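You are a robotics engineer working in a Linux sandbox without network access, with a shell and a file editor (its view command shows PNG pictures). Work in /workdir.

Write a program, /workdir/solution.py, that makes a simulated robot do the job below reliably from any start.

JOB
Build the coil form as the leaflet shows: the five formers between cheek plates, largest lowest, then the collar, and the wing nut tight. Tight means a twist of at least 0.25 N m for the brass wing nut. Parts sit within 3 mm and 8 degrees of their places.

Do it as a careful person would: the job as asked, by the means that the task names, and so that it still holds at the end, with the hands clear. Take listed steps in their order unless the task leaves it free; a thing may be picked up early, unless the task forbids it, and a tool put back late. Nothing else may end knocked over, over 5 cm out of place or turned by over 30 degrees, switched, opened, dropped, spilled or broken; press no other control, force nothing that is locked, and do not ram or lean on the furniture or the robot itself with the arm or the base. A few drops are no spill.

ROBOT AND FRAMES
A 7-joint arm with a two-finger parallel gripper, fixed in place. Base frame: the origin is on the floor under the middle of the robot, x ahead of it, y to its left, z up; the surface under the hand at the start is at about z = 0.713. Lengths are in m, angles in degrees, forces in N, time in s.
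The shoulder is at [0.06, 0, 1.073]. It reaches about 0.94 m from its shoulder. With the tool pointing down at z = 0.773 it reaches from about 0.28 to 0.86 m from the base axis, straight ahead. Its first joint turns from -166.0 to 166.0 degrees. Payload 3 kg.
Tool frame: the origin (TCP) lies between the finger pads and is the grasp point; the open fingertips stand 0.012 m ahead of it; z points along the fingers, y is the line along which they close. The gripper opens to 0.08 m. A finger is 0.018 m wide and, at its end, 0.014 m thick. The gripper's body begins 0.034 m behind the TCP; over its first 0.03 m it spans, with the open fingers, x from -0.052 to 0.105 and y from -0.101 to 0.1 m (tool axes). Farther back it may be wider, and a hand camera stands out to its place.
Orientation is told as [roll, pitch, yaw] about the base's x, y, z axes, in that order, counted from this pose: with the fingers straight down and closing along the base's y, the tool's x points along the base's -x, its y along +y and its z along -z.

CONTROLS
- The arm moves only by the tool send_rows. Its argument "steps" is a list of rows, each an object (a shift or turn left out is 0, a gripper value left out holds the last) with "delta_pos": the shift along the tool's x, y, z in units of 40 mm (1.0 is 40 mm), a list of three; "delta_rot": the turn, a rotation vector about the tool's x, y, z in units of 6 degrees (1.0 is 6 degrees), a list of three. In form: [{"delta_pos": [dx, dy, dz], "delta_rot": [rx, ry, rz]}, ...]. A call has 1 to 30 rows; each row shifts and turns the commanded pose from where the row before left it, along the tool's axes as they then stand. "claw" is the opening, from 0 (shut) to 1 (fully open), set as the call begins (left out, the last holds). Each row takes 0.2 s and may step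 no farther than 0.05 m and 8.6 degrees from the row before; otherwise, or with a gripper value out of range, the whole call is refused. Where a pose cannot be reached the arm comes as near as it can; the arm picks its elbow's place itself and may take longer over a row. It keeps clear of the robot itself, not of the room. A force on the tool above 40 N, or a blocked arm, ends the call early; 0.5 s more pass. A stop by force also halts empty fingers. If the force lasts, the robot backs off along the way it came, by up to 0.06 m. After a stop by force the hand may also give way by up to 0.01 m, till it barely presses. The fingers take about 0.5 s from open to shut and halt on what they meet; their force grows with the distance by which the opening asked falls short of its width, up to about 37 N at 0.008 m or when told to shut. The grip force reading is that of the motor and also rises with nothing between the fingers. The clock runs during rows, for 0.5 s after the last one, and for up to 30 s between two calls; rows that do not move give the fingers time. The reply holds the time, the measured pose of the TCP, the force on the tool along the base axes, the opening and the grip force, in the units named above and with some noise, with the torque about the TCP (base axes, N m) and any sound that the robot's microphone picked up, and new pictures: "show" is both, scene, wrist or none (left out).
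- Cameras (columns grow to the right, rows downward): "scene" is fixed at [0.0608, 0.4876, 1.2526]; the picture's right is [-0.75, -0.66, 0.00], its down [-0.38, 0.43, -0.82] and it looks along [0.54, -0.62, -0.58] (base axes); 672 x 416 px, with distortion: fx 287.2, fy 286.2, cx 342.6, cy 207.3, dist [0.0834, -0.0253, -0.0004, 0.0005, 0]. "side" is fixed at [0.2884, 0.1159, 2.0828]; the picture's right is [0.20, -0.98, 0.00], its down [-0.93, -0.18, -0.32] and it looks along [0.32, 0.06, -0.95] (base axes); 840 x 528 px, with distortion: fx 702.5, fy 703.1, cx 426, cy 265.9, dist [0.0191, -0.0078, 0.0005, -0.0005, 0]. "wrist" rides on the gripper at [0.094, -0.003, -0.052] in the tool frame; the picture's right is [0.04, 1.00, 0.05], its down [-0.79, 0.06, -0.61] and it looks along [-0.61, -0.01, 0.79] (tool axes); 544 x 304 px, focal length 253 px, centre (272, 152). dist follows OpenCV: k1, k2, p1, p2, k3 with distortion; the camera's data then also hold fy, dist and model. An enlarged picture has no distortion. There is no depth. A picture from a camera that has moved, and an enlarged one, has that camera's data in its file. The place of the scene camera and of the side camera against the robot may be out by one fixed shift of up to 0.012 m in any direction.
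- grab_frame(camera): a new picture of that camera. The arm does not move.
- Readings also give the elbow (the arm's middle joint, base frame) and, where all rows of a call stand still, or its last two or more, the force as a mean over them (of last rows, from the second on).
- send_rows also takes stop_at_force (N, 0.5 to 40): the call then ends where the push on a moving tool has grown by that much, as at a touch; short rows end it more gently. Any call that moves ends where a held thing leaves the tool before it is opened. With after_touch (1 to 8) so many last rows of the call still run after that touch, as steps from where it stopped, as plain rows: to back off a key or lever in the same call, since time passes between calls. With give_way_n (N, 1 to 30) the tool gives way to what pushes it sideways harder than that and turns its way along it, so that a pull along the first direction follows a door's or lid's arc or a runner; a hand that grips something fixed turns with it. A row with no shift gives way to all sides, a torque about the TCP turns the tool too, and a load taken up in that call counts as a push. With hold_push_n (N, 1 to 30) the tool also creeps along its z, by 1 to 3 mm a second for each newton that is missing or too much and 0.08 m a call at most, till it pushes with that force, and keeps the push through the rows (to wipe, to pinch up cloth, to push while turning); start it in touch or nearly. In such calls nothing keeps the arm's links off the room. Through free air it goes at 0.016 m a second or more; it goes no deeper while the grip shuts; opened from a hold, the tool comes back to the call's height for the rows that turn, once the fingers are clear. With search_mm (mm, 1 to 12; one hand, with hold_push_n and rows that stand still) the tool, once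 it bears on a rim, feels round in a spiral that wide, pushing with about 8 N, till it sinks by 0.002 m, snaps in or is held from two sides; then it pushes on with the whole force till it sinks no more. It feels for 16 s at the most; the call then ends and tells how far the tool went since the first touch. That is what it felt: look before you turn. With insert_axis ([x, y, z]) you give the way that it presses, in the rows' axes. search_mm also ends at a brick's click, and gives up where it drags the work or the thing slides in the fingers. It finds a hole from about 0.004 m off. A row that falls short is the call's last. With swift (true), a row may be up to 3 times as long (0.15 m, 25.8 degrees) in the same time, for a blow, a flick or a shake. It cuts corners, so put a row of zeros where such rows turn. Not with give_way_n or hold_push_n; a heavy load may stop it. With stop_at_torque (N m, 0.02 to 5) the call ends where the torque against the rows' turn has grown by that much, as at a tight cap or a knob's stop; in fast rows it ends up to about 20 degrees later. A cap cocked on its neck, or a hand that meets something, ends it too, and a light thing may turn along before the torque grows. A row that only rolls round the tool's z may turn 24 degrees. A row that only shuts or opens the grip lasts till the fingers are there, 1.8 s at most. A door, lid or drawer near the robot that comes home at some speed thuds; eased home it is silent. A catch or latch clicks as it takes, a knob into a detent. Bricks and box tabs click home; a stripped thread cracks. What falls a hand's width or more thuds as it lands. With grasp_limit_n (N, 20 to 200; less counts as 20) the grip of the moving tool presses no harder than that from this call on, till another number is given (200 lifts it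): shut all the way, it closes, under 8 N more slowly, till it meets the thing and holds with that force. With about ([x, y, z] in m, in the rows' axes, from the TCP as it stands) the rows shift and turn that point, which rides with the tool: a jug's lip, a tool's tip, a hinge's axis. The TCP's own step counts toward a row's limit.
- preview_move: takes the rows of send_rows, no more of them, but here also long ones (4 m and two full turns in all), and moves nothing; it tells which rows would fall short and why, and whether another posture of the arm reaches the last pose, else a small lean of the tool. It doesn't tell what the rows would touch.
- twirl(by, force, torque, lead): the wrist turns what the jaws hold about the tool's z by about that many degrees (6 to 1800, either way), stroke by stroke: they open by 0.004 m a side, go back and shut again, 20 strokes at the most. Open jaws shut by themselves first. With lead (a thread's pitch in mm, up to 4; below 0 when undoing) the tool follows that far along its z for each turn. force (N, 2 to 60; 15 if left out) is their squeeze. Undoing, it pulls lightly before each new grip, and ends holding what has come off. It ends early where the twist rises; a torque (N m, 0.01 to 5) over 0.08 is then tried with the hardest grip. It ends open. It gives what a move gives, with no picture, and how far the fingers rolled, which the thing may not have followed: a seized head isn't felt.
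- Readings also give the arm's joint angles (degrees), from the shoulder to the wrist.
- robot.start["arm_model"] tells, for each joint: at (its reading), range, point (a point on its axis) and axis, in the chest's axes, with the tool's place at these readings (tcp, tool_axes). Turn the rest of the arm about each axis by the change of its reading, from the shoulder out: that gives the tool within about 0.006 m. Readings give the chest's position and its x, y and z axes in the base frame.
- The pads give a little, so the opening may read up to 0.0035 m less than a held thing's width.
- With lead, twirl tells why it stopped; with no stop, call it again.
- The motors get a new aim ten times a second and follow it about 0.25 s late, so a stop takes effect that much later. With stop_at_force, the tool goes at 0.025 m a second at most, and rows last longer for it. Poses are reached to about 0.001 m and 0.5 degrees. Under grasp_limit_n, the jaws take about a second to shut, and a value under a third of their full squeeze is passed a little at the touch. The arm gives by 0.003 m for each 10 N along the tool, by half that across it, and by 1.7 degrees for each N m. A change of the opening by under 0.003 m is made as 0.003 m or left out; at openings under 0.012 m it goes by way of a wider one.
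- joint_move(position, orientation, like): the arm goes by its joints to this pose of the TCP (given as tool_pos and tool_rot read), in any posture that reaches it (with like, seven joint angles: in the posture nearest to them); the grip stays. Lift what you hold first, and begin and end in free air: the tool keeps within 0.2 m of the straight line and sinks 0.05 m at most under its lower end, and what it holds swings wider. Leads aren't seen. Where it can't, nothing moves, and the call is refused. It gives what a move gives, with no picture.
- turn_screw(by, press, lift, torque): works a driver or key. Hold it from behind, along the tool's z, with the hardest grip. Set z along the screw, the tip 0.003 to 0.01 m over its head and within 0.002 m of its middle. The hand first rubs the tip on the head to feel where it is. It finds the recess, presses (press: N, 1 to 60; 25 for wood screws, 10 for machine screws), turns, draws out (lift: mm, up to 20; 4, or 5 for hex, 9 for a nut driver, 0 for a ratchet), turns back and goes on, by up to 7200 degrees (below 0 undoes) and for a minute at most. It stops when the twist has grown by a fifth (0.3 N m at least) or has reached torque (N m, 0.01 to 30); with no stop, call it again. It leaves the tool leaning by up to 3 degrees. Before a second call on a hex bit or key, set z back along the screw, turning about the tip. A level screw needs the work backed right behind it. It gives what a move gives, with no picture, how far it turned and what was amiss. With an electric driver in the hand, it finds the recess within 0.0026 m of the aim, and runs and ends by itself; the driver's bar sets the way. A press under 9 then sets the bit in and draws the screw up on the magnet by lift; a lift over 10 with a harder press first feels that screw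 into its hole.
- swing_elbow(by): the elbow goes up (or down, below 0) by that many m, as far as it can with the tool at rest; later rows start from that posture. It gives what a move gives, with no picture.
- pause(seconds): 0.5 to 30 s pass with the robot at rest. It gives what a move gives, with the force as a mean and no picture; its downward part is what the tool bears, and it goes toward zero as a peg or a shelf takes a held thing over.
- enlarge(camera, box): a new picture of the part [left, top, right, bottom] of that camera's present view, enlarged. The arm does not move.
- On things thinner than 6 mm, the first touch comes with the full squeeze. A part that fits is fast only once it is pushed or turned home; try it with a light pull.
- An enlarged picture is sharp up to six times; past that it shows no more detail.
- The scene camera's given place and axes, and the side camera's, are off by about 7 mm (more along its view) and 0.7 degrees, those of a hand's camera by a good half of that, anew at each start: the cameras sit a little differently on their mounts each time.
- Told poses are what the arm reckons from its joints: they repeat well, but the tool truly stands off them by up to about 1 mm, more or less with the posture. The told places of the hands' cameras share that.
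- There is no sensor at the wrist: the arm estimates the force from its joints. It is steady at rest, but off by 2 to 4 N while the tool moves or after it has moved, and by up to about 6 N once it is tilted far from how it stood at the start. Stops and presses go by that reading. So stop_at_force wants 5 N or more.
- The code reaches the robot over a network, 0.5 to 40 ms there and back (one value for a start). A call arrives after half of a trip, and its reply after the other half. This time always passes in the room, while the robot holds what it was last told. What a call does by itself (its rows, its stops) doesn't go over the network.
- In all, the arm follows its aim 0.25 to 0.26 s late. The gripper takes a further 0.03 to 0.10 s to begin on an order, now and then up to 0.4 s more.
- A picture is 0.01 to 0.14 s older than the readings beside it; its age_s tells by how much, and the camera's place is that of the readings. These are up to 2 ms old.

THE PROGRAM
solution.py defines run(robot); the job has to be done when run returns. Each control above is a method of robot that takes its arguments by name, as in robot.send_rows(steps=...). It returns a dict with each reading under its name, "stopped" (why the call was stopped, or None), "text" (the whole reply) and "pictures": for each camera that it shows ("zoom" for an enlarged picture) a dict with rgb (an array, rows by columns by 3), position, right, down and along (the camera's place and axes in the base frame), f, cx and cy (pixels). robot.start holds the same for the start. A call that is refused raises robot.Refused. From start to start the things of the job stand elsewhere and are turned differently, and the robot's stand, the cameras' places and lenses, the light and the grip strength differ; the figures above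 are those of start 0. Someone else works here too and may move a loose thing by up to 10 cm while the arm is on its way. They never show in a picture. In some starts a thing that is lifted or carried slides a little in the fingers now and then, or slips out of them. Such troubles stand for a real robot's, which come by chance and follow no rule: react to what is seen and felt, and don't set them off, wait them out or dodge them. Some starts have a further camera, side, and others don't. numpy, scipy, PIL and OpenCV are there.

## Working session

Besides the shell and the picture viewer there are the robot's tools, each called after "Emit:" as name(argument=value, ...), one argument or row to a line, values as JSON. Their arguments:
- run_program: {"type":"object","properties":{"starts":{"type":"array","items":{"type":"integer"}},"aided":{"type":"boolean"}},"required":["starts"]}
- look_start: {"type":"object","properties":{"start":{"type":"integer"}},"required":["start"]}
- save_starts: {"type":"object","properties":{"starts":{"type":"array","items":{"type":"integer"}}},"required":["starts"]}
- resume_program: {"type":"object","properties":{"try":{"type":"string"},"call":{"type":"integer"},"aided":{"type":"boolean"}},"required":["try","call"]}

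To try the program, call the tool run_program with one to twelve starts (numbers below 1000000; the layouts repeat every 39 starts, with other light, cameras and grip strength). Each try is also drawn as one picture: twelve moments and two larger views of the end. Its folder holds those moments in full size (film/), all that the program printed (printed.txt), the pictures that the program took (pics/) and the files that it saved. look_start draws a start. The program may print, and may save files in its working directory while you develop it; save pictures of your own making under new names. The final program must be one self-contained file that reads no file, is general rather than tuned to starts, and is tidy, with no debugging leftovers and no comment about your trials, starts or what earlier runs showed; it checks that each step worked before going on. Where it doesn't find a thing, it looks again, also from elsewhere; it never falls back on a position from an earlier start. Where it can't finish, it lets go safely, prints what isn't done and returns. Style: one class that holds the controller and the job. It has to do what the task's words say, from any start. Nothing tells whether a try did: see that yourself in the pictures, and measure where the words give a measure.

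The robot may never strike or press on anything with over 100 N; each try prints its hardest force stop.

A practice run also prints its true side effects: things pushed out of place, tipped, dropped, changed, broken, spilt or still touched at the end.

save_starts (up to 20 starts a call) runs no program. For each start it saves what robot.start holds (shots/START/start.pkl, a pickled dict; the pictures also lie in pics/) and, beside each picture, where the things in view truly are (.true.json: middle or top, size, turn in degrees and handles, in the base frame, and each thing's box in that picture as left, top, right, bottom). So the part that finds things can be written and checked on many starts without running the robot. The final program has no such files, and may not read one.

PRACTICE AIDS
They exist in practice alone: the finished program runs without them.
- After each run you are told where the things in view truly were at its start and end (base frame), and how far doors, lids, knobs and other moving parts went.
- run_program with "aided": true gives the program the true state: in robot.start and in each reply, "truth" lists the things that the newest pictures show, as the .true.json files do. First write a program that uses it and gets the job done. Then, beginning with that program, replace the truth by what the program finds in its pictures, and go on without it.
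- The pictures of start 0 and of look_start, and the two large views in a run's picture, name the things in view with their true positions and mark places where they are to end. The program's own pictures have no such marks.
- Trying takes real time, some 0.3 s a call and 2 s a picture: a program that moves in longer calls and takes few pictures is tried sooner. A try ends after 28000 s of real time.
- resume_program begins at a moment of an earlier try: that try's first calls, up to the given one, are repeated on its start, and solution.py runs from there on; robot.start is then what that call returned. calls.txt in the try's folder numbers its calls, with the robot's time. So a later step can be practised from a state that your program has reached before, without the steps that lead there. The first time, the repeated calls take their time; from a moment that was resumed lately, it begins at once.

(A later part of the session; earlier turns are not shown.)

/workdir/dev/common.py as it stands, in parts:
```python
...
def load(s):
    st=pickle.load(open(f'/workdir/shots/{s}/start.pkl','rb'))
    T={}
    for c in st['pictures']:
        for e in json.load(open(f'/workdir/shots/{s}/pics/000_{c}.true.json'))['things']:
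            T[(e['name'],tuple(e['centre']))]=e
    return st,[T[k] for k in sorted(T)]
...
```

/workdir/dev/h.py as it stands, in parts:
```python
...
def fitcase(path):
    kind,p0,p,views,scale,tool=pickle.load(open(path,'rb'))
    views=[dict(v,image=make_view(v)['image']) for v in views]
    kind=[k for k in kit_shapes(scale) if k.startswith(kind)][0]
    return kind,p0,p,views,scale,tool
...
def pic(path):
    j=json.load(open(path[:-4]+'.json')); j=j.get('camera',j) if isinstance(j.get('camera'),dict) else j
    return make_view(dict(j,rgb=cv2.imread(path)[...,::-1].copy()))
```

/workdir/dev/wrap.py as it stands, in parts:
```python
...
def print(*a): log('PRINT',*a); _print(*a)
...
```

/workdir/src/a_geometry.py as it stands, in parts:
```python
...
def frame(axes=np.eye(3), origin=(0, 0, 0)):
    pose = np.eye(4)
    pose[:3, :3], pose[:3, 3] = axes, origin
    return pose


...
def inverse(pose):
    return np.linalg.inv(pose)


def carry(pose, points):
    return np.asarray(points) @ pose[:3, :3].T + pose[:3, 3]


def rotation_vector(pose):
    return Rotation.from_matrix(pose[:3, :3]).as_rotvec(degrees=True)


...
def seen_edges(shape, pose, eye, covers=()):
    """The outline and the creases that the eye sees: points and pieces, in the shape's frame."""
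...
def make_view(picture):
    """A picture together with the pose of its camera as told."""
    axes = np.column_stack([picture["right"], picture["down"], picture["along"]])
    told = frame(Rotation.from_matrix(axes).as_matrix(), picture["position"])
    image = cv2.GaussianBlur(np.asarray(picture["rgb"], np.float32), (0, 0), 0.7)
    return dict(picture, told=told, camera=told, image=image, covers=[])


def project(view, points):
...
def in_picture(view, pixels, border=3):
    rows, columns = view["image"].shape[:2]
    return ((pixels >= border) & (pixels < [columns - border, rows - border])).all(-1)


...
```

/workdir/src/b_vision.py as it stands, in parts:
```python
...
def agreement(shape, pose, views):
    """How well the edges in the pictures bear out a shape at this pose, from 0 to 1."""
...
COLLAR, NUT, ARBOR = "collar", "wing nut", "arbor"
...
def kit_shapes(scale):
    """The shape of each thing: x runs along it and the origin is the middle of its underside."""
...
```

```bash
cd /workdir && cat src/b_vision.py; ls runs/058_start23489/pics | grep png | tail -30 | tr '\n' ' '; tail -42 runs/058_start23489/calls.txt | cut -c1-160
```

```text
def edge_field(image, faintest):
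    """The direction of the colour edge at each pixel, as a doubled angle; faint edges count less."""
    across = cv2.Sobel(image, cv2.CV_32F, 1, 0, scale=1 / 8)
    down = cv2.Sobel(image, cv2.CV_32F, 0, 1, scale=1 / 8)
    xx, yy, xy = [cv2.GaussianBlur((a * b).sum(2), (0, 0), 1.0)
                  for a, b in [(across, across), (down, down), (across, down)]]
    grain = faintest * (1 + np.median(xx + yy))
    return np.dstack([yy - xx, -2 * xy]) / (xx + yy + grain)[..., None]


def doubled(pieces):
    """Pieces of edge as doubled angles, keeping their lengths."""
    x, y = pieces.T
    return np.column_stack([x * x - y * y, 2 * x * y]) / np.maximum(np.hypot(x, y), 1e-12)[:, None]


def agreement(shape, pose, views):
    """How well the edges in the pictures bear out a shape at this pose, from 0 to 1."""
    agreed, expected = 0.0, 1e-9
    for view in views:
        if "field" not in view:
            view["field"] = edge_field(view["image"], 0.05)
        points, pieces = seen_edges(shape, pose, view["camera"][:3, 3], view["covers"])
        pixels = project(view, carry(pose, points))
        inside = in_picture(view, pixels)
        along = doubled(project(view, carry(pose, points + pieces)) - pixels)[inside]
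        columns, rows = np.rint(pixels[inside]).astype(int).T
        agreed += (view["field"][rows, columns] * along).sum()
        expected += np.linalg.norm(along, axis=1).sum()
    return agreed / max(expected, 150)


def coloured(image, colour):
    """Where a picture has a colour, given as a range of hue and a range of saturation."""
    hue, saturation, _ = cv2.split(cv2.cvtColor(image / 255, cv2.COLOR_RGB2HSV))
    hue_from, hue_to, palest, richest = colour
    return ((hue - hue_from) % 360 <= hue_to - hue_from) & (saturation >= palest) & (saturation <= richest)


def inward(shape, points):
    """Points of a shape's edges, drawn in to where its own colour shows."""
    return points * [0.75, 0.75, 0.5] + UP * np.median(shape["corners"][:, 2]) / 2


def match(shape, pose, view, half, yaws, step, count=1):
    """Slides and spins a shape over a level square round a pose; gives the best (score, pose)."""
    overhead = pose[:3, 3] + 100 * UP
    top = seen_edges(shape, pose, overhead)[0]
    level = np.median(carry(pose, top)[:, 2])
    top = top[np.linalg.norm(top[:, :2], axis=1) > 0.17 * shape["width"]]
    eye = view["camera"][:3, 3] if half < 0.05 else overhead
    rim, span = int((shape["width"] / 2 + 0.012) / step), int(half / step)
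    ticks = np.arange(-rim - span, rim + span + 1) * step
    x, y = np.meshgrid(ticks + pose[0, 3], ticks + pose[1, 3])
    pixels = project(view, np.dstack([x, y, np.full_like(x, level)]))
    blur = 0.35 * step * view["f"] / np.linalg.norm(view["camera"][:3, 3] - pose[:3, 3])
    plan = sample({"image": cv2.GaussianBlur(view["image"], (0, 0), blur)}, pixels)
    field = np.dstack([edge_field(plan, 0.3 if step < MM else 2), coloured(plan, shape["colour"]) - 1.0])
    field = np.where(in_picture(view, pixels)[..., None], field, [0, 0, -0.5]).astype(np.float32)

    def flat(points):
        cast = eye + (points - eye) * ((level - eye[2]) / (points[:, 2:] - eye[2]))
        return (cast - pose[:3, 3])[:, :2] / step + rim

    scores = []
    for yaw in yaws:
        placed = spun(pose, yaw)
        points, pieces = seen_edges(shape, placed, eye)
        cells = flat(carry(placed, points))
        along = doubled(flat(carry(placed, points + pieces)) - cells)
        used = (abs(carry(placed, points)[:, 2] - level) < 0.017) & (abs(cells - rim) < rim).all(1)
        cells, along = cells[used], along[used]
        face = flat(carry(placed, inward(shape, top))).clip(0, 2 * rim)
        template = np.zeros((2 * rim + 1, 2 * rim + 1, 3), np.float32)
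        np.add.at(template[..., :2], tuple(np.rint(cells).astype(int).T[::-1]),
                  along / np.linalg.norm(along, axis=1).sum())
        np.add.at(template[..., 2], tuple(np.rint(face).astype(int).T[::-1]), 0.5 / len(face))
        scores.append(cv2.matchTemplate(field, template, cv2.TM_CCORR))
    best, which, places = np.max(scores, 0), np.argmax(scores, 0), []
    for _ in range(count):
        row, column = np.unravel_index(best.argmax(), best.shape)
        offset = shift((column - span) * step, (row - span) * step)
        places.append((best[row, column], offset @ spun(pose, yaws[which[row, column]])))
        cv2.circle(best, (int(column), int(row)), int(shape["width"] / 4 / step), -1, -1)
    return places


def nudged(pose, values):
    """The pose shifted (mm) and turned about its origin (degrees), in the base's axes."""
    return frame((turn(*values[3:6]) @ pose)[:3, :3], pose[:3, 3] + values[:3] * MM)


def fit(shape, pose, views, tilt=0.1, height=8.0, reaches=(3, 1.5, 0.8, 0.5)):
    """Refines a pose whose tilt (degrees) and height (mm) are about that unsure."""
    unsure = np.array([20, 20, height, tilt, tilt, 20])
    values = adjust(lambda v: [(view, shape, nudged(pose, v)) for view in views],
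                    np.zeros(6), reaches, lambda v: v / unsure)
    pose = nudged(pose, values)
    return agreement(shape, pose, views), pose


def colour_share(shape, pose, view):
    """How much of a part's face, between its outline and its hole, shows the part's colour."""
    points = seen_edges(shape, pose, view["camera"][:3, 3], view["covers"])[0]
    points = points[np.linalg.norm(points[:, :2], axis=1) > 0.19 * shape["width"]]
    pixels = project(view, carry(pose, inward(shape, points)))
    pixels = pixels[None, in_picture(view, pixels)]
    return coloured(sample(view, pixels), shape["colour"]).mean() if pixels.size else 0.0


def locate(shape, pose, views, half, yaws):
    """Finds a part near a pose, at that height and tilt unless others fit clearly better."""
    likeness, matched = match(shape, pose, views[0], half, yaws, 0.0007)[0]
    if likeness < 0.15:
        return 0.0, pose
    pose = max((fit(shape, start, views[:1], tilt=0.03, height=0.03) for start in (matched, pose)),
               key=lambda found: found[0])[1]
    score = agreement(shape, pose, views)
    for tilt in (0.03, 15):
        freer = fit(shape, pose, views, tilt, reaches=(5, 3, 1.5, 0.8, 0.5))
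        if freer[0] > score + 0.04 + 0.008 * max(0.0, min(20, tilt_of(freer[1])) - tilt_of(pose)):
            score, pose = freer
    if score > 0.5 and colour_share(shape, pose, views[0]) < 0.3:
        return 0.0, pose
    return score, pose


# ---------------------------------------------------------------- the kit, in mm at its usual size

SLABS = {  # length, width, radius of the corners, thickness
    "cheek plate": (108, 56, 16.3, 5),
    "red former": (92, 44, 19.2, 14),
    "yellow former": (82, 40, 17.3, 14),
    "green former": (72, 36, 15.2, 14),
    "blue former": (62, 32, 13.2, 14),
    "white former": (52, 28, 11.2, 14),
}
PLATE, *FORMERS = SLABS
COLLAR, NUT, ARBOR = "collar", "wing nut", "arbor"
ORDER = [kind for former in FORMERS for kind in (PLATE, former)] + [PLATE, COLLAR, NUT]
COLOURS = {  # hue from, hue to, least and most saturation
    PLATE: (-25, 36, 0.12, 1), "red former": (-18, 20, 0.35, 1), "yellow former": (30, 72, 0.25, 1),
    "green former": (90, 170, 0.18, 1), "blue former": (185, 245, 0.25, 1),
    "white former": (0, 360, 0, 0.55), COLLAR: (0, 360, 0, 0.55), NUT: (12, 70, 0.25, 1),
    ARBOR: (95, 205, 0.07, 0.75),
}
FLANGE_TOP, SHOULDER, STUD_TOP = 30, 126.4, 148.8  # heights on the arbor; its post ends at the shoulder
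BOARD_TOP, BATTEN_TOP = 9, 19  # heights over the bench at which the parts are laid out
RESTS = [(0, 0), (13, 0), (0, 90)]  # how a former or the collar can lie: height over its board and tilt
NUT_RESTS = [  # how the nut can lie, on a level or across a board's rim: tilt and roll
    (0, 0), (60, 0), (90, 14), (90, -14), (124, 0), (150, 0), (180, 0)]
WING = [(7, 1.7), (12.5, 3), (19.6, 9.6), (22.5, 13.8), (21.4, 19.4), (19, 22), (13.4, 21), (7, 11.3)]


@functools.cache
def kit_shapes(scale):
    """The shape of each thing: x runs along it and the origin is the middle of its underside."""
    shapes = {}
    for kind, (length, width, radius, height) in SLABS.items():
        body = [outline(length, width, radius, z) for z in (0, height)]
        hole = [(outline(16.6, 10.6, 0, height), 1), (outline(16.6, 10.6, 0, 0), -1)]
        shapes[kind] = build_shape([body], hole, scale, 2)
    shapes[COLLAR] = build_shape([[circle(32, 0.4), circle(32, 10.2), circle(30.4, 11)]],
                                 [(circle(10.3, 11), 1), (circle(10.3, 0.4), -1)], scale, 1.6)
    wings = [[(side * x, y, z) for x, z in WING for y in (-1.8, 1.8)] for side in (1, -1)]
    shapes[NUT] = build_shape([[circle(17.8, 0.2), circle(17.8, 12)]] + wings,
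                              [(circle(8.9, 12), 1), (circle(8.9, 0.2), -1)], scale, 1.2)
    shapes[ARBOR] = build_shape([
        [outline(143.7 + 6 * np.cos(a), 103.7 + 6 * np.cos(a), 0, 12.6 + side * (6 + 3 * np.sin(a)))
         for a in np.radians([0, 30, 60, 90]) for side in (1, -1)],
        [circle(43.8, 21.6), circle(43.8, FLANGE_TOP - 0.7), circle(42.3, FLANGE_TOP)],
        [outline(16, 10, 0, FLANGE_TOP), outline(16, 10, 0, SHOULDER), outline(10.6, 5.4, 0, 129.4)],
        [circle(8, SHOULDER), circle(8, STUD_TOP - 1.3), circle(6.1, STUD_TOP)]], [], scale, 2)
    return {kind: dict(shape, colour=COLOURS[kind]) for kind, shape in shapes.items()}


# ---------------------------------------------------------------- the hand, in mm in the tool's frame

DOWN = frame(np.diag([1.0, -1.0, -1.0]))  # fingers down, the camera towards x


@functools.cache
def hand_shape(opening):
    """Fingers at an opening in whole mm, then body, cable box, camera, its bracket and wrist."""
    solids = []
    for side in (1, -1):
        def across(near, far):
            return side * (opening / 2 + near), side * (opening / 2 + far)
        solids += [[box((-9, 9), across(0, 14), (-6.5, 12))],
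                   [box((-10.5, 10.5), across(7, 15), (-6.5,)),
                    box((-10.5, 10.5), across(10, 26.5), (-27, -36))]]
    solids += [[box((-21, 21), (-105, 105), (-33,)), box((-33, 33), (-108, 108), (-90, -104))],
               [box((-56, -20), (-40, 40), (-54, -104))],
               [box((72, 125), (-35, 35), (-33, -95))],
               [box((20, 110), (-20, 20), (-80, -104))],
               [circle(116, -100), circle(116, -290)]]
    return build_shape(solids, [], 1, 8)


def hand_pose(heading, lean=0.0, roll=0.0):
    """The camera's side faces the heading; lean lifts the camera, roll lifts a finger."""
    return turn(z=heading) @ turn(x=roll) @ turn(y=-lean) @ DOWN


def tip_depth(lean):
    """How far the fingers' lowest corner lies under the tool's origin."""
    return 0.012 * np.cos(np.radians(lean)) + 0.009 * abs(np.sin(np.radians(lean)))


def gap(one, others):
    """The least distance from a (shape, pose) to other such pairs; below 0 where they overlap."""
    least = 1.0
    for other in others:
        for (shape, pose), (solid, place) in [(one, other), (other, one)]:
            points = carry(inverse(place) @ pose, shape["edges"][:, 0])
            for faces in solid["solids"]:
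                least = min(least, outside(faces, points).min())
    return least


def lowest(shape, pose):
    return carry(pose, shape["corners"])[:, 2].min()


Posture = collections.namedtuple("Posture", "stretch swivel bend twist forearm")


def posture(pose, shoulder):
    """With the elbow up: the arm's stretch, the wrist's three angles and points inside the forearm."""
    upper, lower, crank, offset, hand = 0.3266, 0.3928, np.radians(12.1), 0.088, 0.207
    x, y, z = pose[:3, :3].T
    twist = np.radians(np.arange(-225, 135, 2.0))[:, None]
    outward, hinge = y * np.sin(twist) - x * np.cos(twist), x * np.sin(twist) + y * np.cos(twist)
    wrist = pose[:3, 3] - hand * z - offset * outward - shoulder
    stretch, ahead = np.linalg.norm(wrist, axis=1), unit(wrist * [1, 1, 0])
    fold = np.arccos(np.minimum(1, (stretch ** 2 + lower ** 2 - upper ** 2) / (2 * stretch * lower)))
    pitch = (np.arcsin(wrist[:, 2] / stretch) - fold - crank)[:, None]
    forearm = ahead * np.cos(pitch) + UP * np.sin(pitch)
    swivel = np.arccos((ahead[:, 0] * hinge[:, 1] - ahead[:, 1] * hinge[:, 0]).clip(-1, 1))
    best = (30 * abs((hinge * forearm).sum(1)) + swivel).argmin()
    bend = np.arctan2(forearm[best] @ outward[best], forearm[best] @ z)
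    core = box((0, -0.08, -0.16), (-0.06, 0, 0.06), (0,)) @ [forearm[best], hinge[best], UP]
    angles = np.degrees([swivel[best], bend, twist[best, 0]])
    return Posture(stretch[best], *angles, shoulder + wrist[best] + core)
884_zoom.png 885_zoom.png 886_zoom.png 887_zoom.png 888_zoom.png 890_wrist.png 891_zoom.png 894_zoom.png 897_zoom.png 908_zoom.png 909_zoom.png 912_zoom.png 913_zoom.png 915_zoom.png 916_zoom.png 917_zoom.png 921_zoom.png 922_zoom.png 924_zoom.png 925_zoom.png 927_zoom.png 928_zoom.png 929_zoom.png 933_zoom.png 934_zoom.png 936_zoom.png 937_zoom.png 939_zoom.png 940_zoom.png 941_zoom.png 854 1132.9 s swing_elbow
855 1132.9 s enlarge
856 1133.0 s enlarge
857 1134.5 s send_rows
858 1134.5 s enlarge
859 1134.5 s enlarge
860 1134.6 s enlarge
861 1135.9 s send_rows
862 1136.8 s send_rows
863 1138.6 s send_rows
864 1138.6 s enlarge
865 1138.6 s enlarge
866 1140.7 s send_rows
867 1140.8 s enlarge
868 1140.8 s enlarge
869 1142.3 s send_rows
870 1142.3 s enlarge
871 1142.4 s enlarge
872 1142.4 s enlarge
873 1143.8 s send_rows
874 1144.7 s send_rows
875 1146.4 s send_rows
876 1146.4 s enlarge
877 1146.4 s enlarge
878 1148.5 s send_rows
879 1148.6 s enlarge
880 1148.6 s enlarge
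881 1150.1 s send_rows
882 1150.1 s enlarge
883 1150.2 s enlarge
884 1150.2 s enlarge
885 1151.6 s send_rows
886 1152.5 s send_rows
887 1159.0 s send_rows
888 1159.7 s send_rows
889 1161.0 s swing_elbow
890 1167.5 s send_rows
891 1168.6 s send_rows
892 1171.1 s send_rows
893 1172.4 s send_rows
894 1174.3 s send_rows
895 1176.7 s send_rows
```

```bash
cd /workdir && cat dev/mont.py; cd runs/058_start23489/pics && python /workdir/dev/mont.py /tmp/m1.png 3 1.0 891_zoom.png 894_zoom.png 897_zoom.png 915_zoom.png 927_zoom.png 939_zoom.png; cat /workdir/dev/h.py; cat 939_zoom.json
```

```text
import sys;sys.path.insert(0,'/workdir/dev')
from common import *
import os
out=sys.argv[1];cols=int(sys.argv[2]);sc=float(sys.argv[3])
ims=[]
for f in sys.argv[4:]:
    im=cv2.imread(f)
    if sc!=1: im=cv2.resize(im,None,fx=sc,fy=sc,interpolation=cv2.INTER_AREA if sc<1 else cv2.INTER_CUBIC)
    cv2.putText(im,os.path.basename(f)[:-4],(3,14),0,.5,(0,255,255),1); ims.append(im)
cv2.imwrite(out,montage(ims,cols))
import os; os.environ['OPENBLAS_NUM_THREADS']='1'
import pickle,sys,time,glob; sys.path[:0]=['/workdir/dev']
from common import load,data,DS,montage,lab
exec(''.join(open('/workdir/src/%s.py'%n).read() for n in('a_geometry','b_vision','c_job')))
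np.set_printoptions(suppress=True,linewidth=200,precision=1)
def P(p): return None if p is None else '%s y%.1f t%.1f'%(p[:3,3]*1e3,yaw_of(p),tilt_of(p))
def state(path):
    b=CoilFormBuilder.__new__(CoilFormBuilder); b.__dict__.update(pickle.load(open(path,'rb'))); b.shapes=kit_shapes(b.scale); b.lens=make_view(b.lens); b.__dict__.setdefault('overview',dict(b.lens,image=0*b.lens['image'][...,0])); return b
def draw(view,shape,pose,im=None,col=(255,0,255)):
    im=view['rgb'][...,::-1].copy() if im is None else im; Q,T=seen_edges(shape,pose,view['camera'][:3,3],view['covers'])
    for u in project(view,carry(pose,Q)):
        if abs(u).max()<5000: cv2.circle(im,tuple(int(a*16) for a in u),10,col,-1,cv2.LINE_AA,4)
    return im
def fitcase(path):
    kind,p0,p,views,scale,tool=pickle.load(open(path,'rb'))
    views=[dict(v,image=make_view(v)['image']) for v in views]
    kind=[k for k in kit_shapes(scale) if k.startswith(kind)][0]
    return kind,p0,p,views,scale,tool
S=np.array([.06,0,1.073])
import json
def pic(path):
    j=json.load(open(path[:-4]+'.json')); j=j.get('camera',j) if isinstance(j.get('camera'),dict) else j
    return make_view(dict(j,rgb=cv2.imread(path)[...,::-1].copy()))
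{"position": [0.577, 0.406, 0.9627], "right": [-0.5206, -0.8482, 0.0976], "down": [-0.7013, 0.49, 0.5177], "along": [-0.4869, 0.201, -0.85], "f": 1166.7, "cx": 368.2, "cy": -376.0, "age_s": 0.051}
```

View /tmp/m1.png

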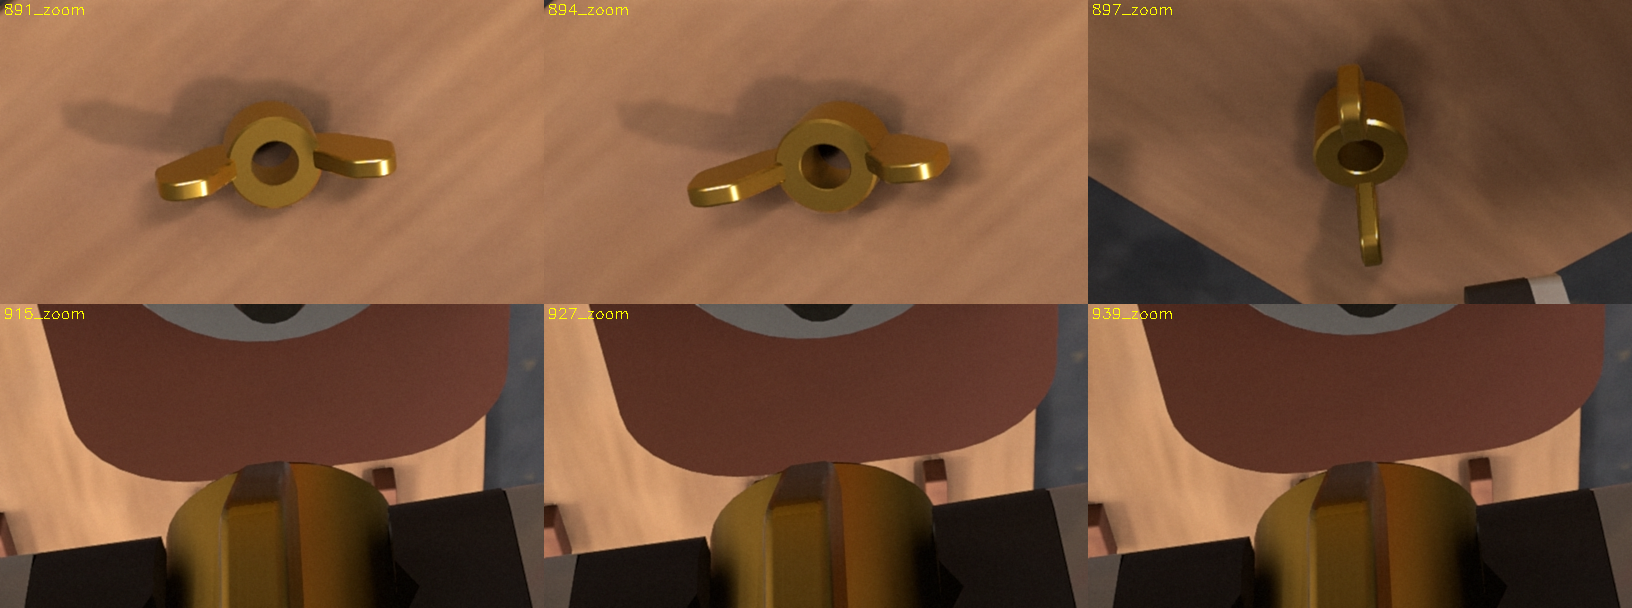

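```bash
cd /workdir && cat > /tmp/t.py <<'E'
exec(open('/workdir/dev/h.py').read())
rows=[]
for d in sorted(glob.glob('/workdir/shots/*/start.pkl')):
    s=pickle.load(open(d,'rb'))
    v=make_view(s['pictures']['wrist'])
    tool=frame(Rotation.from_euler("xyz", s["tool_rot"], degrees=True).as_matrix()@np.diag([-1,1,-1]),s['tool_pos'])
    br=inverse(tool)@v['told']; v['camera']=v['told']
    rows.append((project(v,tool[:3,3])[1],project(v,tool[:3,3])[0],d.split('/')[-2],br[:3,3]*1e3,v['f']))
rows.sort(key=lambda r:r[0])
print(len(rows))
for r in rows[:3]+rows[len(rows)//2:len(rows)//2+1]+rows[-12:]: print(r)
for d in sorted(glob.glob('/workdir/runs/058_*')):
    v=pic(d+'/pics/000_wrist.png'); print(d[-12:], v['f'], v['told'][:3,2], np.degrees(np.arccos(-v['told'][2,2])))
E
python /tmp/t.py; sed -n 1,250p src/a_geometry.py
```

```text
61
(np.float64(234.7874757378042), np.float64(284.22507755000026), '18', array([ 90.3,   0.8, -50.4]), 210.3)
(np.float64(239.07114826123416), np.float64(278.0633716295773), '5', array([ 88.1,  -2.6, -50.6]), 215.5)
(np.float64(242.04672819612767), np.float64(255.4345437794336), '28', array([ 88.8,  -1.9, -47.9]), 211.0)
(np.float64(272.0593382035707), np.float64(280.7856331380771), '213', array([ 87.8,  -1.5, -50.2]), 215.0)
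(np.float64(287.8865382456938), np.float64(288.1181418827425), '30', array([ 95.6,  -1.7, -50.1]), 259.2)
(np.float64(287.89828793383265), np.float64(289.0269905373783), '32', array([ 85.7,  -2.2, -47.9]), 243.2)
(np.float64(288.36315485646725), np.float64(257.0957590781712), '14', array([ 94.4,   1.7, -50.6]), 239.6)
(np.float64(290.23977096072696), np.float64(281.3694471370009), '7', array([ 84.7,  -3.1, -44.9]), 235.4)
(np.float64(290.3956785616201), np.float64(269.97650801582176), '208', array([ 86. ,  -3.1, -49. ]), 262.3)
(np.float64(291.80539691508693), np.float64(293.1768329169247), '31', array([ 91.7,   1.2, -45.2]), 208.7)
(np.float64(294.372951213752), np.float64(285.130090476803), '6', array([ 92.2,  -3.2, -49.5]), 229.6)
(np.float64(298.74422521034944), np.float64(300.7344287438027), '11', array([ 88.1,  -6.5, -47.1]), 241.2)
(np.float64(299.1919853457848), np.float64(280.3991489844442), '16', array([ 88. ,  -2.3, -47.5]), 235.6)
(np.float64(303.85647899662274), np.float64(286.39752604417765), '36', array([ 83.6,  -5.5, -45.3]), 243.7)
(np.float64(310.3882861648877), np.float64(260.8851119812891), '15', array([ 86.9,  -1.1, -47.3]), 255.0)
(np.float64(317.83184757041477), np.float64(288.2375870428907), '35', array([ 91.2,   0.1, -46.4]), 254.2)
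8_start12756 244.7 [ 0.6  0.  -0.8] 38.442054580953425
8_start17752 239.2 [ 0.6  0.  -0.8] 36.97270098475635
8_start23489 260.8 [ 0.5  0.1 -0.8] 32.011548824367715
8_start30317 228.4 [ 0.5 -0.  -0.9] 29.750419078690165
58_start3900 235.2 [ 0.6 -0.  -0.8] 35.503292895969786
8_start39055 222.4 [ 0.6 -0.1 -0.8] 39.03069649896155
8_start48144 234.7 [ 0.6  0.  -0.8] 35.53599971742752
8_start58520 219.7 [ 0.6 -0.1 -0.8] 36.347621199715306
8_start70222 223.7 [ 0.5 -0.  -0.8] 32.99544673856293
8_start81926 217.9 [ 0.5 -0.  -0.9] 30.411063209839217
58_start8231 248.8 [ 0.6  0.  -0.8] 38.68089791796951
8_start97533 247.6 [ 0.5  0.  -0.9] 30.869978582543528
"""Builds the coil form: plates and formers on the arbor, then the collar and the wing nut.

Each thing is found by fitting its shape to the edges in the hand camera's pictures. A part is
measured where it lies, again in the fingers and once more in its seat before the next is fetched.
Lengths are in m and angles in degrees, unless mm are named.
"""
import collections
import functools
import itertools

import cv2
import numpy as np
from scipy.optimize import least_squares
from scipy.spatial import ConvexHull
from scipy.spatial.transform import Rotation

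MM = 0.001
UP = np.array([0.0, 0.0, 1.0])


# ---------------------------------------------------------------- poses, as 4 x 4 matrices

def frame(axes=np.eye(3), origin=(0, 0, 0)):
    pose = np.eye(4)
    pose[:3, :3], pose[:3, 3] = axes, origin
    return pose


def shift(x=0.0, y=0.0, z=0.0):
    return frame(origin=(x, y, z))


def turn(x=0.0, y=0.0, z=0.0):
    """A turn by a rotation vector in degrees."""
    return frame(cv2.Rodrigues(np.radians([float(x), float(y), float(z)]))[0])


def inverse(pose):
    return np.linalg.inv(pose)


def carry(pose, points):
    return np.asarray(points) @ pose[:3, :3].T + pose[:3, 3]


def rotation_vector(pose):
    return Rotation.from_matrix(pose[:3, :3]).as_rotvec(degrees=True)


def yaw_of(pose):
    return np.degrees(np.arctan2(-pose[0, 1], pose[1, 1]))


def tilt_of(pose):
    return np.degrees(np.arccos(np.clip(pose[2, 2], -1, 1)))


def spun(pose, degrees):
    """The pose turned about the vertical through its own origin."""
    return frame((turn(z=degrees) @ pose)[:3, :3], pose[:3, 3])


def between(start, goal, share):
    """The pose so far along the shortest way from one pose to another."""
    step = inverse(start) @ goal
    return start @ frame(turn(*rotation_vector(step) * share)[:3, :3], step[:3, 3] * share)


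def upright(pose, z=None):
    """The pose without its tilt, and at another height if one is given."""
    return shift(*pose[:2, 3], pose[2, 3] if z is None else z) @ turn(z=yaw_of(pose))


def apart(a, b):
    """Level distance between two poses."""
    return np.hypot(*(a[:2, 3] - b[:2, 3]))


def unit(vectors):
    return vectors / np.maximum(np.linalg.norm(vectors, axis=-1, keepdims=True), 1e-12)


# ---------------------------------------------------------------- shapes

def outline(length, width, radius, z):
    """The corners of a level rectangle with rounded corners."""
    arc = np.linspace(0, np.pi / 2, 9 if radius else 1)
    corners = []
    for quarter, (sx, sy) in enumerate([(1, 1), (-1, 1), (-1, -1), (1, -1)]):
        for angle in arc + quarter * np.pi / 2:
            corners.append((sx * (length / 2 - radius) + radius * np.cos(angle),
                            sy * (width / 2 - radius) + radius * np.sin(angle), z))
    return np.array(corners)


def circle(diameter, z):
    return outline(diameter, diameter, diameter / 2, z)


def box(x, y, z):
    return np.array(list(itertools.product(x, y, z)), float)


def faces_of(corners):
    """The planes that bound the convex hull of some corners."""
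    return np.unique(ConvexHull(corners).equations.round(7), axis=0)


def outside(faces, points):
    """About how far each point lies outside a convex solid; below 0 inside it."""
    return (points @ faces[:, :3].T + faces[:, 3]).max(1)


def build_shape(solids, rims, scale, spacing):
    """A union of convex solids, given by their corners in mm, with rims drawn on level faces.

    Each sample of its edges holds a point, the piece of edge it stands for and the normals
    of the two faces that meet there. A rim comes with 1 if it faces up and -1 if down.
    """
    solids = [np.vstack(corners) * MM * scale for corners in solids]
    lines = []
    for corners in solids:
        hull = ConvexHull(corners)
        for face, (triangle, neighbours) in enumerate(zip(hull.simplices, hull.neighbors)):
            for k, other in enumerate(neighbours):
                first, second = hull.equations[[face, other], :3]
                if other > face and first @ second < 0.9999:
                    lines.append((*corners[np.delete(triangle, k)], first, second))
    for rim, facing in rims:
        rim = rim * MM * scale
        lines += [(a, b, facing * UP, 0 * UP) for a, b in zip(rim, np.roll(rim, 1, 0))]
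    edges = []
    for a, b, first, second in lines:
        count = int(np.ceil(np.linalg.norm(b - a) / (spacing * MM * scale) - 1e-6))
        edges += [(a + (b - a) * (k + 0.5) / count, (b - a) / count, first, second)
                  for k in range(count)]
    corners = np.vstack(solids)
    return {"edges": np.array(edges), "solids": [faces_of(c) for c in solids],
            "corners": corners, "height": corners[:, 2].max(),
            "width": 2 * np.linalg.norm(corners[:, :2], axis=1).max()}


def hidden(faces, points, eye, margin):
    """Which points a convex solid, grown by a margin, hides from the eye."""
    near = points @ faces[:, :3].T + faces[:, 3] - margin
    slope = near - (faces[:, :3] @ eye + faces[:, 3] - margin)
    crossing = near / np.where(slope == 0, 1e-12, slope)
    enters = np.where(slope >= 0, crossing, 0).max(1)
    leaves = np.where(slope < 0, crossing, 1).min(1)
    return np.maximum(enters, 0) < np.minimum(leaves, 1)


def seen_edges(shape, pose, eye, covers=()):
    """The outline and the creases that the eye sees: points and pieces, in the shape's frame."""
    points, pieces, first, second = shape["edges"].transpose(1, 0, 2)
    local_eye = carry(inverse(pose), eye)
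    sight = local_eye - points
    one, two = (first * sight).sum(1) > 0, (second * sight).sum(1) > 0
    drawn = (one != two) | (one & ((first * second).sum(1) < 0.85))
    points, pieces = points[drawn], pieces[drawn]
    seen = np.ones(len(points), bool)
    for faces in shape["solids"]:
        seen &= ~hidden(faces, points, local_eye, -0.03 * MM)
    for cover, place in covers:
        back = inverse(place)
        for faces in cover["solids"]:
            seen &= ~hidden(faces, carry(back @ pose, points), carry(back, eye), 0.7 * MM)
    return points[seen], pieces[seen]


# ---------------------------------------------------------------- pictures

def make_view(picture):
    """A picture together with the pose of its camera as told."""
    axes = np.column_stack([picture["right"], picture["down"], picture["along"]])
    told = frame(Rotation.from_matrix(axes).as_matrix(), picture["position"])
    image = cv2.GaussianBlur(np.asarray(picture["rgb"], np.float32), (0, 0), 0.7)
    return dict(picture, told=told, camera=told, image=image, covers=[])


def project(view, points):
    local = (np.asarray(points) - view["camera"][:3, 3]) @ view["camera"][:3, :3]
    depth = np.maximum(local[..., 2], 1e-3)
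    x, y = local[..., 0] / depth, local[..., 1] / depth
    if "dist" in view:
        square = np.minimum(x * x + y * y, 2.5)
        gain = 1 + view["dist"][0] * square + view["dist"][1] * square ** 2
        x, y = x * gain, y * gain
    return np.stack([view["cx"] - 0.5 + view["f"] * x,
                     view["cy"] - 0.5 + view.get("fy", view["f"]) * y], -1)


def in_picture(view, pixels, border=3):
    rows, columns = view["image"].shape[:2]
    return ((pixels >= border) & (pixels < [columns - border, rows - border])).all(-1)


def sample(view, pixels):
    pixels = pixels.astype(np.float32)
    return cv2.remap(view["image"], pixels[..., 0], pixels[..., 1], cv2.INTER_LINEAR,
                     borderMode=cv2.BORDER_REPLICATE)


def trace(view, shape, pose, reach):
    """Looks across each expected edge, as far as reach, for the edge in the picture.

    Returns the shape's points, where they were found, the edges' normals, the size of a
    pixel there, how clear each find is (0 to 1) and the length it stands for.
    """
    points, pieces = seen_edges(shape, pose, view["camera"][:3, 3], view["covers"])
    inside = in_picture(view, project(view, carry(pose, points)))
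    points, pieces = points[inside], pieces[inside]
    if len(points) < 2:
        return None
    pixels = project(view, carry(pose, points))
    along = project(view, carry(pose, points + pieces)) - pixels
    size = carry(inverse(view["camera"]) @ pose, points)[:, 2] / view["f"]
    length = np.linalg.norm(along, axis=1) * size
    along = unit(along)
    normal = along[:, ::-1] * [-1, 1]
    span = np.maximum(reach / size, 1.5)[:, None]
    steps = np.arange(-np.ceil(span.max()) - 2, np.ceil(span.max()) + 2.1, 0.5)
    line = pixels[:, None] + steps[:, None] * normal[:, None]
    profile = np.mean([sample(view, line + k * along[:, None]) for k in (-3, -1.5, 0, 1.5, 3)], 0)
    slope = np.linalg.norm(profile[:, 2:] - profile[:, :-2], axis=2)
    before, peak, after, steps = slope[:, :-2], slope[:, 1:-1], slope[:, 2:], steps[2:-2]
    clear = ((peak > before) & (peak >= after) & (abs(steps) <= span)) * peak ** 2 / (peak ** 2 + 16)
    best = np.arange(len(points)), (clear * np.exp(-(steps / span) ** 2)).argmax(1)
    offset = steps + 0.25 * (before - after) / np.minimum(before - 2 * peak + after, -1e-6)
    found = pixels + np.where(clear > 0, offset, 0)[best][:, None] * normal
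    return points, found, normal, size, clear[best], length


def adjust(sightings, values, reaches, prior):
    """Varies the values till the (view, shape, pose) triples they give lie on the edges seen."""
    for reach in np.multiply(reaches, MM):
        traces = [trace(*sighting, reach) for sighting in sightings(values)]

        def misfit(trial):
            errors = [prior(trial)]
            for (view, _, pose), edge in zip(sightings(trial), traces):
                if edge is not None:
                    points, found, normal, size, clear, length = edge
                    off = ((project(view, carry(pose, points)) - found) * normal).sum(1) * size
                    off /= np.maximum(reach / 4, size / 3)
                    errors.append(np.sign(off) * np.sqrt(np.log1p(off ** 2) * clear * length / (4 * MM)))
            return np.concatenate(errors)

        values = least_squares(misfit, values, max_nfev=6).x
    return values
```

```bash
cd /workdir && cat dev/wrap.py | head -120; ls runs | tail -30 | tr '\n' ' '; ls runs/055_*/ov/*measure_grip*wing* 2>/dev/null | head -5; ls runs/055_*/ov | grep -i measure | head
```

```text
# ======== development wrapper
import pickle,time,os,sys,traceback
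np.set_printoptions(suppress=True,linewidth=200,precision=1)
LOG=open('log.txt','w'); T0=time.time(); os.makedirs('ov',exist_ok=True); NFIT=[0]; CALLS=[0]; CLOCK=[0]
def log(*a):
    LOG.write('%d %.0f '%(CALLS[0],CLOCK[0])+' '.join(str(x) for x in a)+'\n'); LOG.flush()
_print=print
def print(*a): log('PRINT',*a); _print(*a)
def P(p): return None if p is None else '%s y%.1f t%.1f'%(p[:3,3]*1e3,yaw_of(p),tilt_of(p))
def draw(view,shape,pose):
    im=view['rgb'][...,::-1].copy(); Q,T=seen_edges(shape,pose,view['camera'][:3,3],view['covers'])
    for u in project(view,carry(pose,Q)):
        if abs(u).max()<5000: cv2.circle(im,tuple(int(a*16) for a in u),10,(255,0,255),-1,cv2.LINE_AA,4)
    return im
strip=lambda v:{k:a for k,a in v.items() if k not in('image','field')}
_fit=fit; _locate=locate
def fit(shape,pose,views,*a,**k):
    s,p=_fit(shape,pose,views,*a,**k); who=sys._getframe(1).f_code.co_name
    return (s,p) if who in('locate','<genexpr>') or (who=='spot_arbor' and s>.6) else note(shape,pose,views,s,p,who)
def locate(shape,pose,views,*a):
    s,p=_locate(shape,pose,views,*a); x=''
    if agreement(shape,p,views)>.5: x='share %.2f'%colour_share(shape,p,views[0])
    return (s,p) if sys._getframe(1).f_code.co_name=='scan_for_nut' else note(shape,pose,views,s,p,sys._getframe(2).f_code.co_name,x)
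def note(shape,pose,views,s,p,who,x=""):
    NFIT[0]+=1
    kind=[n for n,h in B[0].shapes.items() if h is shape]; kind=kind[0].split()[0] if kind else '?'
    LAST[0]=s
    log('  fit',NFIT[0],who,kind,'%.2f'%s,'d',(p[:3,3]-pose[:3,3])*1e3,rotation_vector(p@inverse(pose)),x)
    cv2.imwrite('ov/%03d_%s_%s.jpg'%(NFIT[0],who,kind),np.vstack([draw(v,shape,p) for v in views]),[1,85])
    if s<.6 or who in KEEP: pickle.dump((kind,pose,p,[dict(strip(v),covers=[({'solids':c['solids']},q) for c,q in v['covers']]) for v in views],B[0].scale,B[0].tool()),open('ov/%03d.pkl'%NFIT[0],'wb'))
    return s,p
B=[None]; LAST=[0]; KEEP=('measure_grip',)
class Spy:
    def __init__(s,r): s.r=r; s.start=r.start; s.Refused=r.Refused; s.truth=[]
    def __getattr__(s,n):
        def f(**k):
            CALLS[0]+=1; r=getattr(s.r,n)(**k); CLOCK[0]=r.get('time_s',CLOCK[0])
            if r.get('truth'): s.truth=r['truth']
            if 'tool_pos' in r:
                extra=[l for l in r['text'].split('\n') if l.split(':')[0] not in('time_s','tool_pos','tool_rot','wrist_force','ft_torque','grip_width','finger_force','joint angles','elbow','chest position','chest axes') and not l.startswith(('joints allow','mean force','stops so far'))]
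                o={a:b for a,b in k.items() if a!='steps'}
                if n!='swing_elbow' and (extra or r['stopped'] or set(o)-{'claw'} or o.get('claw')==0): log('  call',n,o,np.array(r['tool_pos'])*1e3,'F',r['wrist_force'],'Tz',r['ft_torque'][2],'w',r['grip_width'],'q7',r['joint angles'][6],' | '.join(extra)[:260])
            return r
        return f
class Dev(CoilFormBuilder):
    def save(s,name): pickle.dump({k:v for k,v in s.__dict__.items() if k!='robot'},open(name+'.pkl','wb')); log('SAVED',name)
    def calibrate(s):
        super().calibrate(); log('CAL',P(s.arbor),'s %.4f'%s.scale,s.mount[:3,3]*1e3,rotation_vector(s.mount).round(2).tolist(),'real %.0f'%(time.time()-T0))
    def add(s,kind):
        log('ADD',len(s.stack),ORDER[kind],'real %.0f cpu %.0f'%(time.time()-T0,time.process_time()))
        s.save('st%d'%CALLS[0]); super().add(kind)
    def save(s,name): pickle.dump({k:v for k,v in s.__dict__.items() if k not in('robot','shapes','reading','troubles')}|{'lens':strip(s.lens)},open('ov/'+name+'.pkl','wb'))
    def grasp(s,thing,tool,width,opening):
        log(' grasp',thing['kind'],P(thing['pose']),'tool',P(tool),'open %.1f'%((opening-width)*1e3),'fall %.0f'%(s.release_height(inverse(tool))*1e3),np.array(posture(thing['pose']@tool,s.shoulder)[:4])*[1e3,1,1,1]); super().grasp(thing,tool,width,opening)
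    def candidates(s,kind,*a):
        t=time.process_time(); c=super().candidates(kind,*a)
        if kind==NUT: log('  nutc',len(c),'%.1fs'%(time.process_time()-t),[P(p) for p in c if s.vacant(kind,p)][:4])
        return c
    def plan_slide(s,thing):
        t0=time.process_time(); c,t,o,g=super().plan_slide(thing); log(' drag','%.2f'%c,P(thing['pose']),'to',P(g),'tool',P(t),o,'%.1fs'%(time.process_time()-t0)); return c,t,o,g
    def topple(s,t):
        c,a=s.plan_topple(t,t['pose']); log(' topple','%.2f'%c,P(t['pose']),a is not None and P(t['pose']@a)); return super().topple(t)
    def leaning(s,k,g):
        t0=time.process_time(); p=super().leaning(k,g); log(' leaning',P(p),'home',P(s.homes[k]),'tool',P(p@inverse(g)),'fall %.0f'%((lowest(s.shapes[k],p)-s.clearing()[2,3])*1e3),'%.1fs'%(time.process_time()-t0)); return p
    def try_twist(s):
        t=super().try_twist(); log('  twist','%.2f'%t,'h %.1f'%((s.nut_height-s.seat(12)[2,3])*1e3)); return t
    def advance(s,*g,**k):
        ok=super().advance(*g,**k); q=s.reading['joint angles']; p=posture(s.tool(),s.shoulder)
        if abs(q[4])>100 or abs(q[6]-p[3])>45: log('  WOUND',q,np.array(p[:4]))
        return ok
    def recover(s):
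        s.robot.grab_frame(camera='scene'); log('  TRUTH',[(e['name'].split()[0],*[round(x*1e3) for x in e['centre']],e['yaw'],e['tilt']) for e in s.robot.truth if 'leaflet' not in e['name']]); super().recover()
    def survey(s,spot,kinds=()):
        super().survey(spot,kinds); log(' survey',spot[:2,3]*1e3,'missing',dict(s.missing()))
def resume(robot,path):
    b=Dev.__new__(Dev); b.__dict__.update(pickle.load(open(path,'rb'))); b.robot=Spy(robot); b.troubles=RuntimeError,robot.Refused; b.shapes=kit_shapes(b.scale); b.lens=make_view(b.lens); B[0]=b; b.__dict__.setdefault('overview',dict(b.lens,image=0*b.lens['image'][...,0]))
    if 'homes' not in b.__dict__:
        import re
        b.homes={}
        for l in open(os.path.dirname(os.path.dirname(path))+'/log.txt'):
            m=re.match(r'(\d+) \d+ +grasp ([a-z ]+) \[([^\]]*)\] y(\S+)',l)
            if m and int(m[1])<int(os.path.basename(path)[2:-4]): b.homes.setdefault(m[2],shift(*np.array(m[3].split(),float)*MM)@turn(z=float(m[4])))
    b.reading=b.robot.send_rows(steps=[{}]); return b
def run(robot):
    b=B[0]=Dev(Spy(robot))
    try: b.build()
    except Exception: log(traceback.format_exc()); _print('CRASH')
    b.robot.grab_frame(camera='scene'); b.save('end'); log('END',b.stack and len(b.stack),'real %.0f cpu %.0f'%(time.time()-T0,time.process_time()))
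054_start417 054_start421 054_start425 054_start428 055_start433 055_start434 055_start438 055_start441 055_start442 055_start444 055_start448 055_start454 055_start457 055_start460 055_start461 055_start463 056_start463 057_start442 058_start12756 058_start17752 058_start23489 058_start30317 058_start3900 058_start39055 058_start48144 058_start58520 058_start70222 058_start81926 058_start8231 058_start97533 runs/055_start433/ov/111_measure_grip_wing.jpg
runs/055_start434/ov/111_measure_grip_wing.jpg
runs/055_start438/ov/121_measure_grip_wing.jpg
runs/055_start441/ov/123_measure_grip_wing.jpg
runs/055_start442/ov/111_measure_grip_wing.jpg
011_measure_grip_cheek.jpg
012_measure_grip_cheek.jpg
026_measure_grip_red.jpg
027_measure_grip_red.jpg
033_measure_grip_cheek.jpg
034_measure_grip_cheek.jpg
040_measure_grip_yellow.jpg
041_measure_grip_yellow.jpg
047_measure_grip_cheek.jpg
048_measure_grip_cheek.jpg
```

Emit:
save_starts(
  starts=[23489],
)

```text
shots/23489: start.pkl, pics/000_scene.true.json, pics/000_wrist.true.json, pics/000_side.true.json
```

```bash
cd /workdir && cat > /tmp/t.py <<'E'
exec(open('/workdir/dev/h.py').read())
import re
def tcp_row(s):
    v=make_view(s['pictures']['wrist'])
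    return project(v,np.array(s['tool_pos']))
print(tcp_row(pickle.load(open('/workdir/shots/23489/start.pkl','rb'))))
rows=[]
for f in sorted(glob.glob('/workdir/runs/0[345]*/ov/*measure_grip_wing.jpg')):
    n=os.path.basename(f).split('_')[0]; pk=os.path.dirname(f)+'/'+n+'.pkl'
    if not os.path.exists(pk): continue
    kind,p0,p,views,scale,tool=fitcase(pk)
    run=f.split('/')[3]
    w=pic('/workdir/runs/%s/pics/000_wrist.png'%run) if os.path.exists('/workdir/runs/%s/pics/000_wrist.png'%run) else None
    if w is None: continue
    w['camera']=views[0]['camera']
    sh=kit_shapes(scale)[NUT]
    Q,T=seen_edges(sh,p,views[0]['camera'][:3,3],views[0]['covers'])
    share=in_picture(views[0],project(views[0],carry(p,Q))).mean()
    rows.append((project(w,tool[:3,3])[1],run,n,agreement(sh,p,views),share,(inverse(tool)@p)[:3,3]*1e3-(inverse(tool)@p0)[:3,3]*1e3,rotation_vector(inverse(p0)@p)))
rows.sort(key=lambda r:r[0])
print(len(rows))
for r in rows[::6]+rows[-22:]: print('%.0f %s %s s%.2f in%.2f'%r[:5],*r[5:])
print(np.sort([r[3] for r in rows])[:20]*100)
E
python /tmp/t.py
```

```text
[254.  307.1]
54
233 055_start463 129 s0.69 in1.00 [ 0.8 -1.   0. ] [ 0.  -0.  -0.4]
248 046_start317 114 s0.74 in1.00 [-0.3  0.1  0. ] [ 0.  -0.  -0.2]
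254 054_start421 215 s0.69 in1.00 [0.9 0.4 0. ] [-0.  -0.  -0.4]
260 032_start269 198 s0.71 in1.00 [-0.1 -0.1  0. ] [-0.  -0.  -0.7]
265 054_start409 192 s0.72 in0.95 [-0.1 -0.2  0. ] [ 0.  -0.  -0.4]
275 049_start366 119 s0.76 in0.88 [1.5 0.2 0. ] [ 0.  -0.   8.1]
279 046_start346 193 s0.53 in0.82 [ 1.5  0.9 -0.1] [ 0.1  1.3 -4.9]
283 049_start360 114 s0.72 in0.86 [-0.1  0.1  0. ] [ 0.  -0.   0.4]
308 046_start316 125 s0.67 in0.56 [-1.2  0.  -0. ] [-0.  -0.  -0.2]
276 055_start444 106 s0.74 in0.88 [0.8 0.1 0. ] [ 0.   0.  -0.1]
276 046_start321 139 s0.78 in0.88 [-0.1 -0.  -0. ] [-0.   0.  -0.4]
277 046_start337 107 s0.71 in0.88 [-0.1 -0.2  0. ] [0.  0.  0.2]
279 046_start346 201 s0.67 in0.82 [-0.1  0.3  0. ] [-0.  -0.   0.3]
279 046_start346 193 s0.53 in0.82 [ 1.5  0.9 -0.1] [ 0.1  1.3 -4.9]
280 046_start346 191 s0.41 in0.84 [2.5 2.1 0. ] [-0.  -0.  -0.3]
280 032_start268 206 s0.72 in0.86 [ 0.3  0.5 -0. ] [-0.   0.  -0.4]
280 046_start346 195 s0.41 in0.83 [-0.  -0.6  1.1] [-0.  -0.  -0.9]
280 049_start365 118 s0.73 in0.84 [1.  0.4 0. ] [ 0. -0. -4.]
282 046_start331 115 s0.71 in0.83 [ 0.2 -0.   0. ] [-0.  -0.   5.7]
283 049_start360 114 s0.72 in0.86 [-0.1  0.1  0. ] [ 0.  -0.   0.4]
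289 032_start270 209 s0.72 in0.80 [-0.  -0.1  0. ] [ 0.  -0.   0.3]
292 055_start457 101 s0.69 in0.78 [-1.6 -0.   0. ] [-0. -0. -0.]
292 049_start355 110 s0.60 in0.83 [-1.6  0.2 -0. ] [ 0.  -0.  -0.9]
296 055_start442 111 s0.61 in0.76 [-0.1  0.   0. ] [-0.  0.  0.]
303 046_start343 113 s0.63 in0.69 [-0.1  0.1  0. ] [-0.  -0.   0.4]
308 046_start316 125 s0.67 in0.56 [-1.2  0.  -0. ] [-0.  -0.  -0.2]
308 046_start344 154 s0.75 in0.54 [ 0.3  0.2 -0.5] [-0.8  3.1  0.6]
309 032_start272 237 s0.78 in0.51 [-0.5  0.2 -0. ] [-0.   0.  -0.1]
316 032_start271 185 s0.81 in0.47 [-0.   0.  -1.1] [ 0.   4.2 -0.8]
316 032_start271 183 s0.50 in0.52 [0. 0. 0.] [ 0. -0. -0.]
317 032_start271 181 s0.62 in0.51 [0. 0. 0.] [-0. -0. -0.]
[41.1 41.3 49.6 52.7 59.7 61.3 62.3 63.4 65.9 66.8 67.  67.2 67.4 68.4 68.5 68.5 68.9 69.  69.4 69.5]
```

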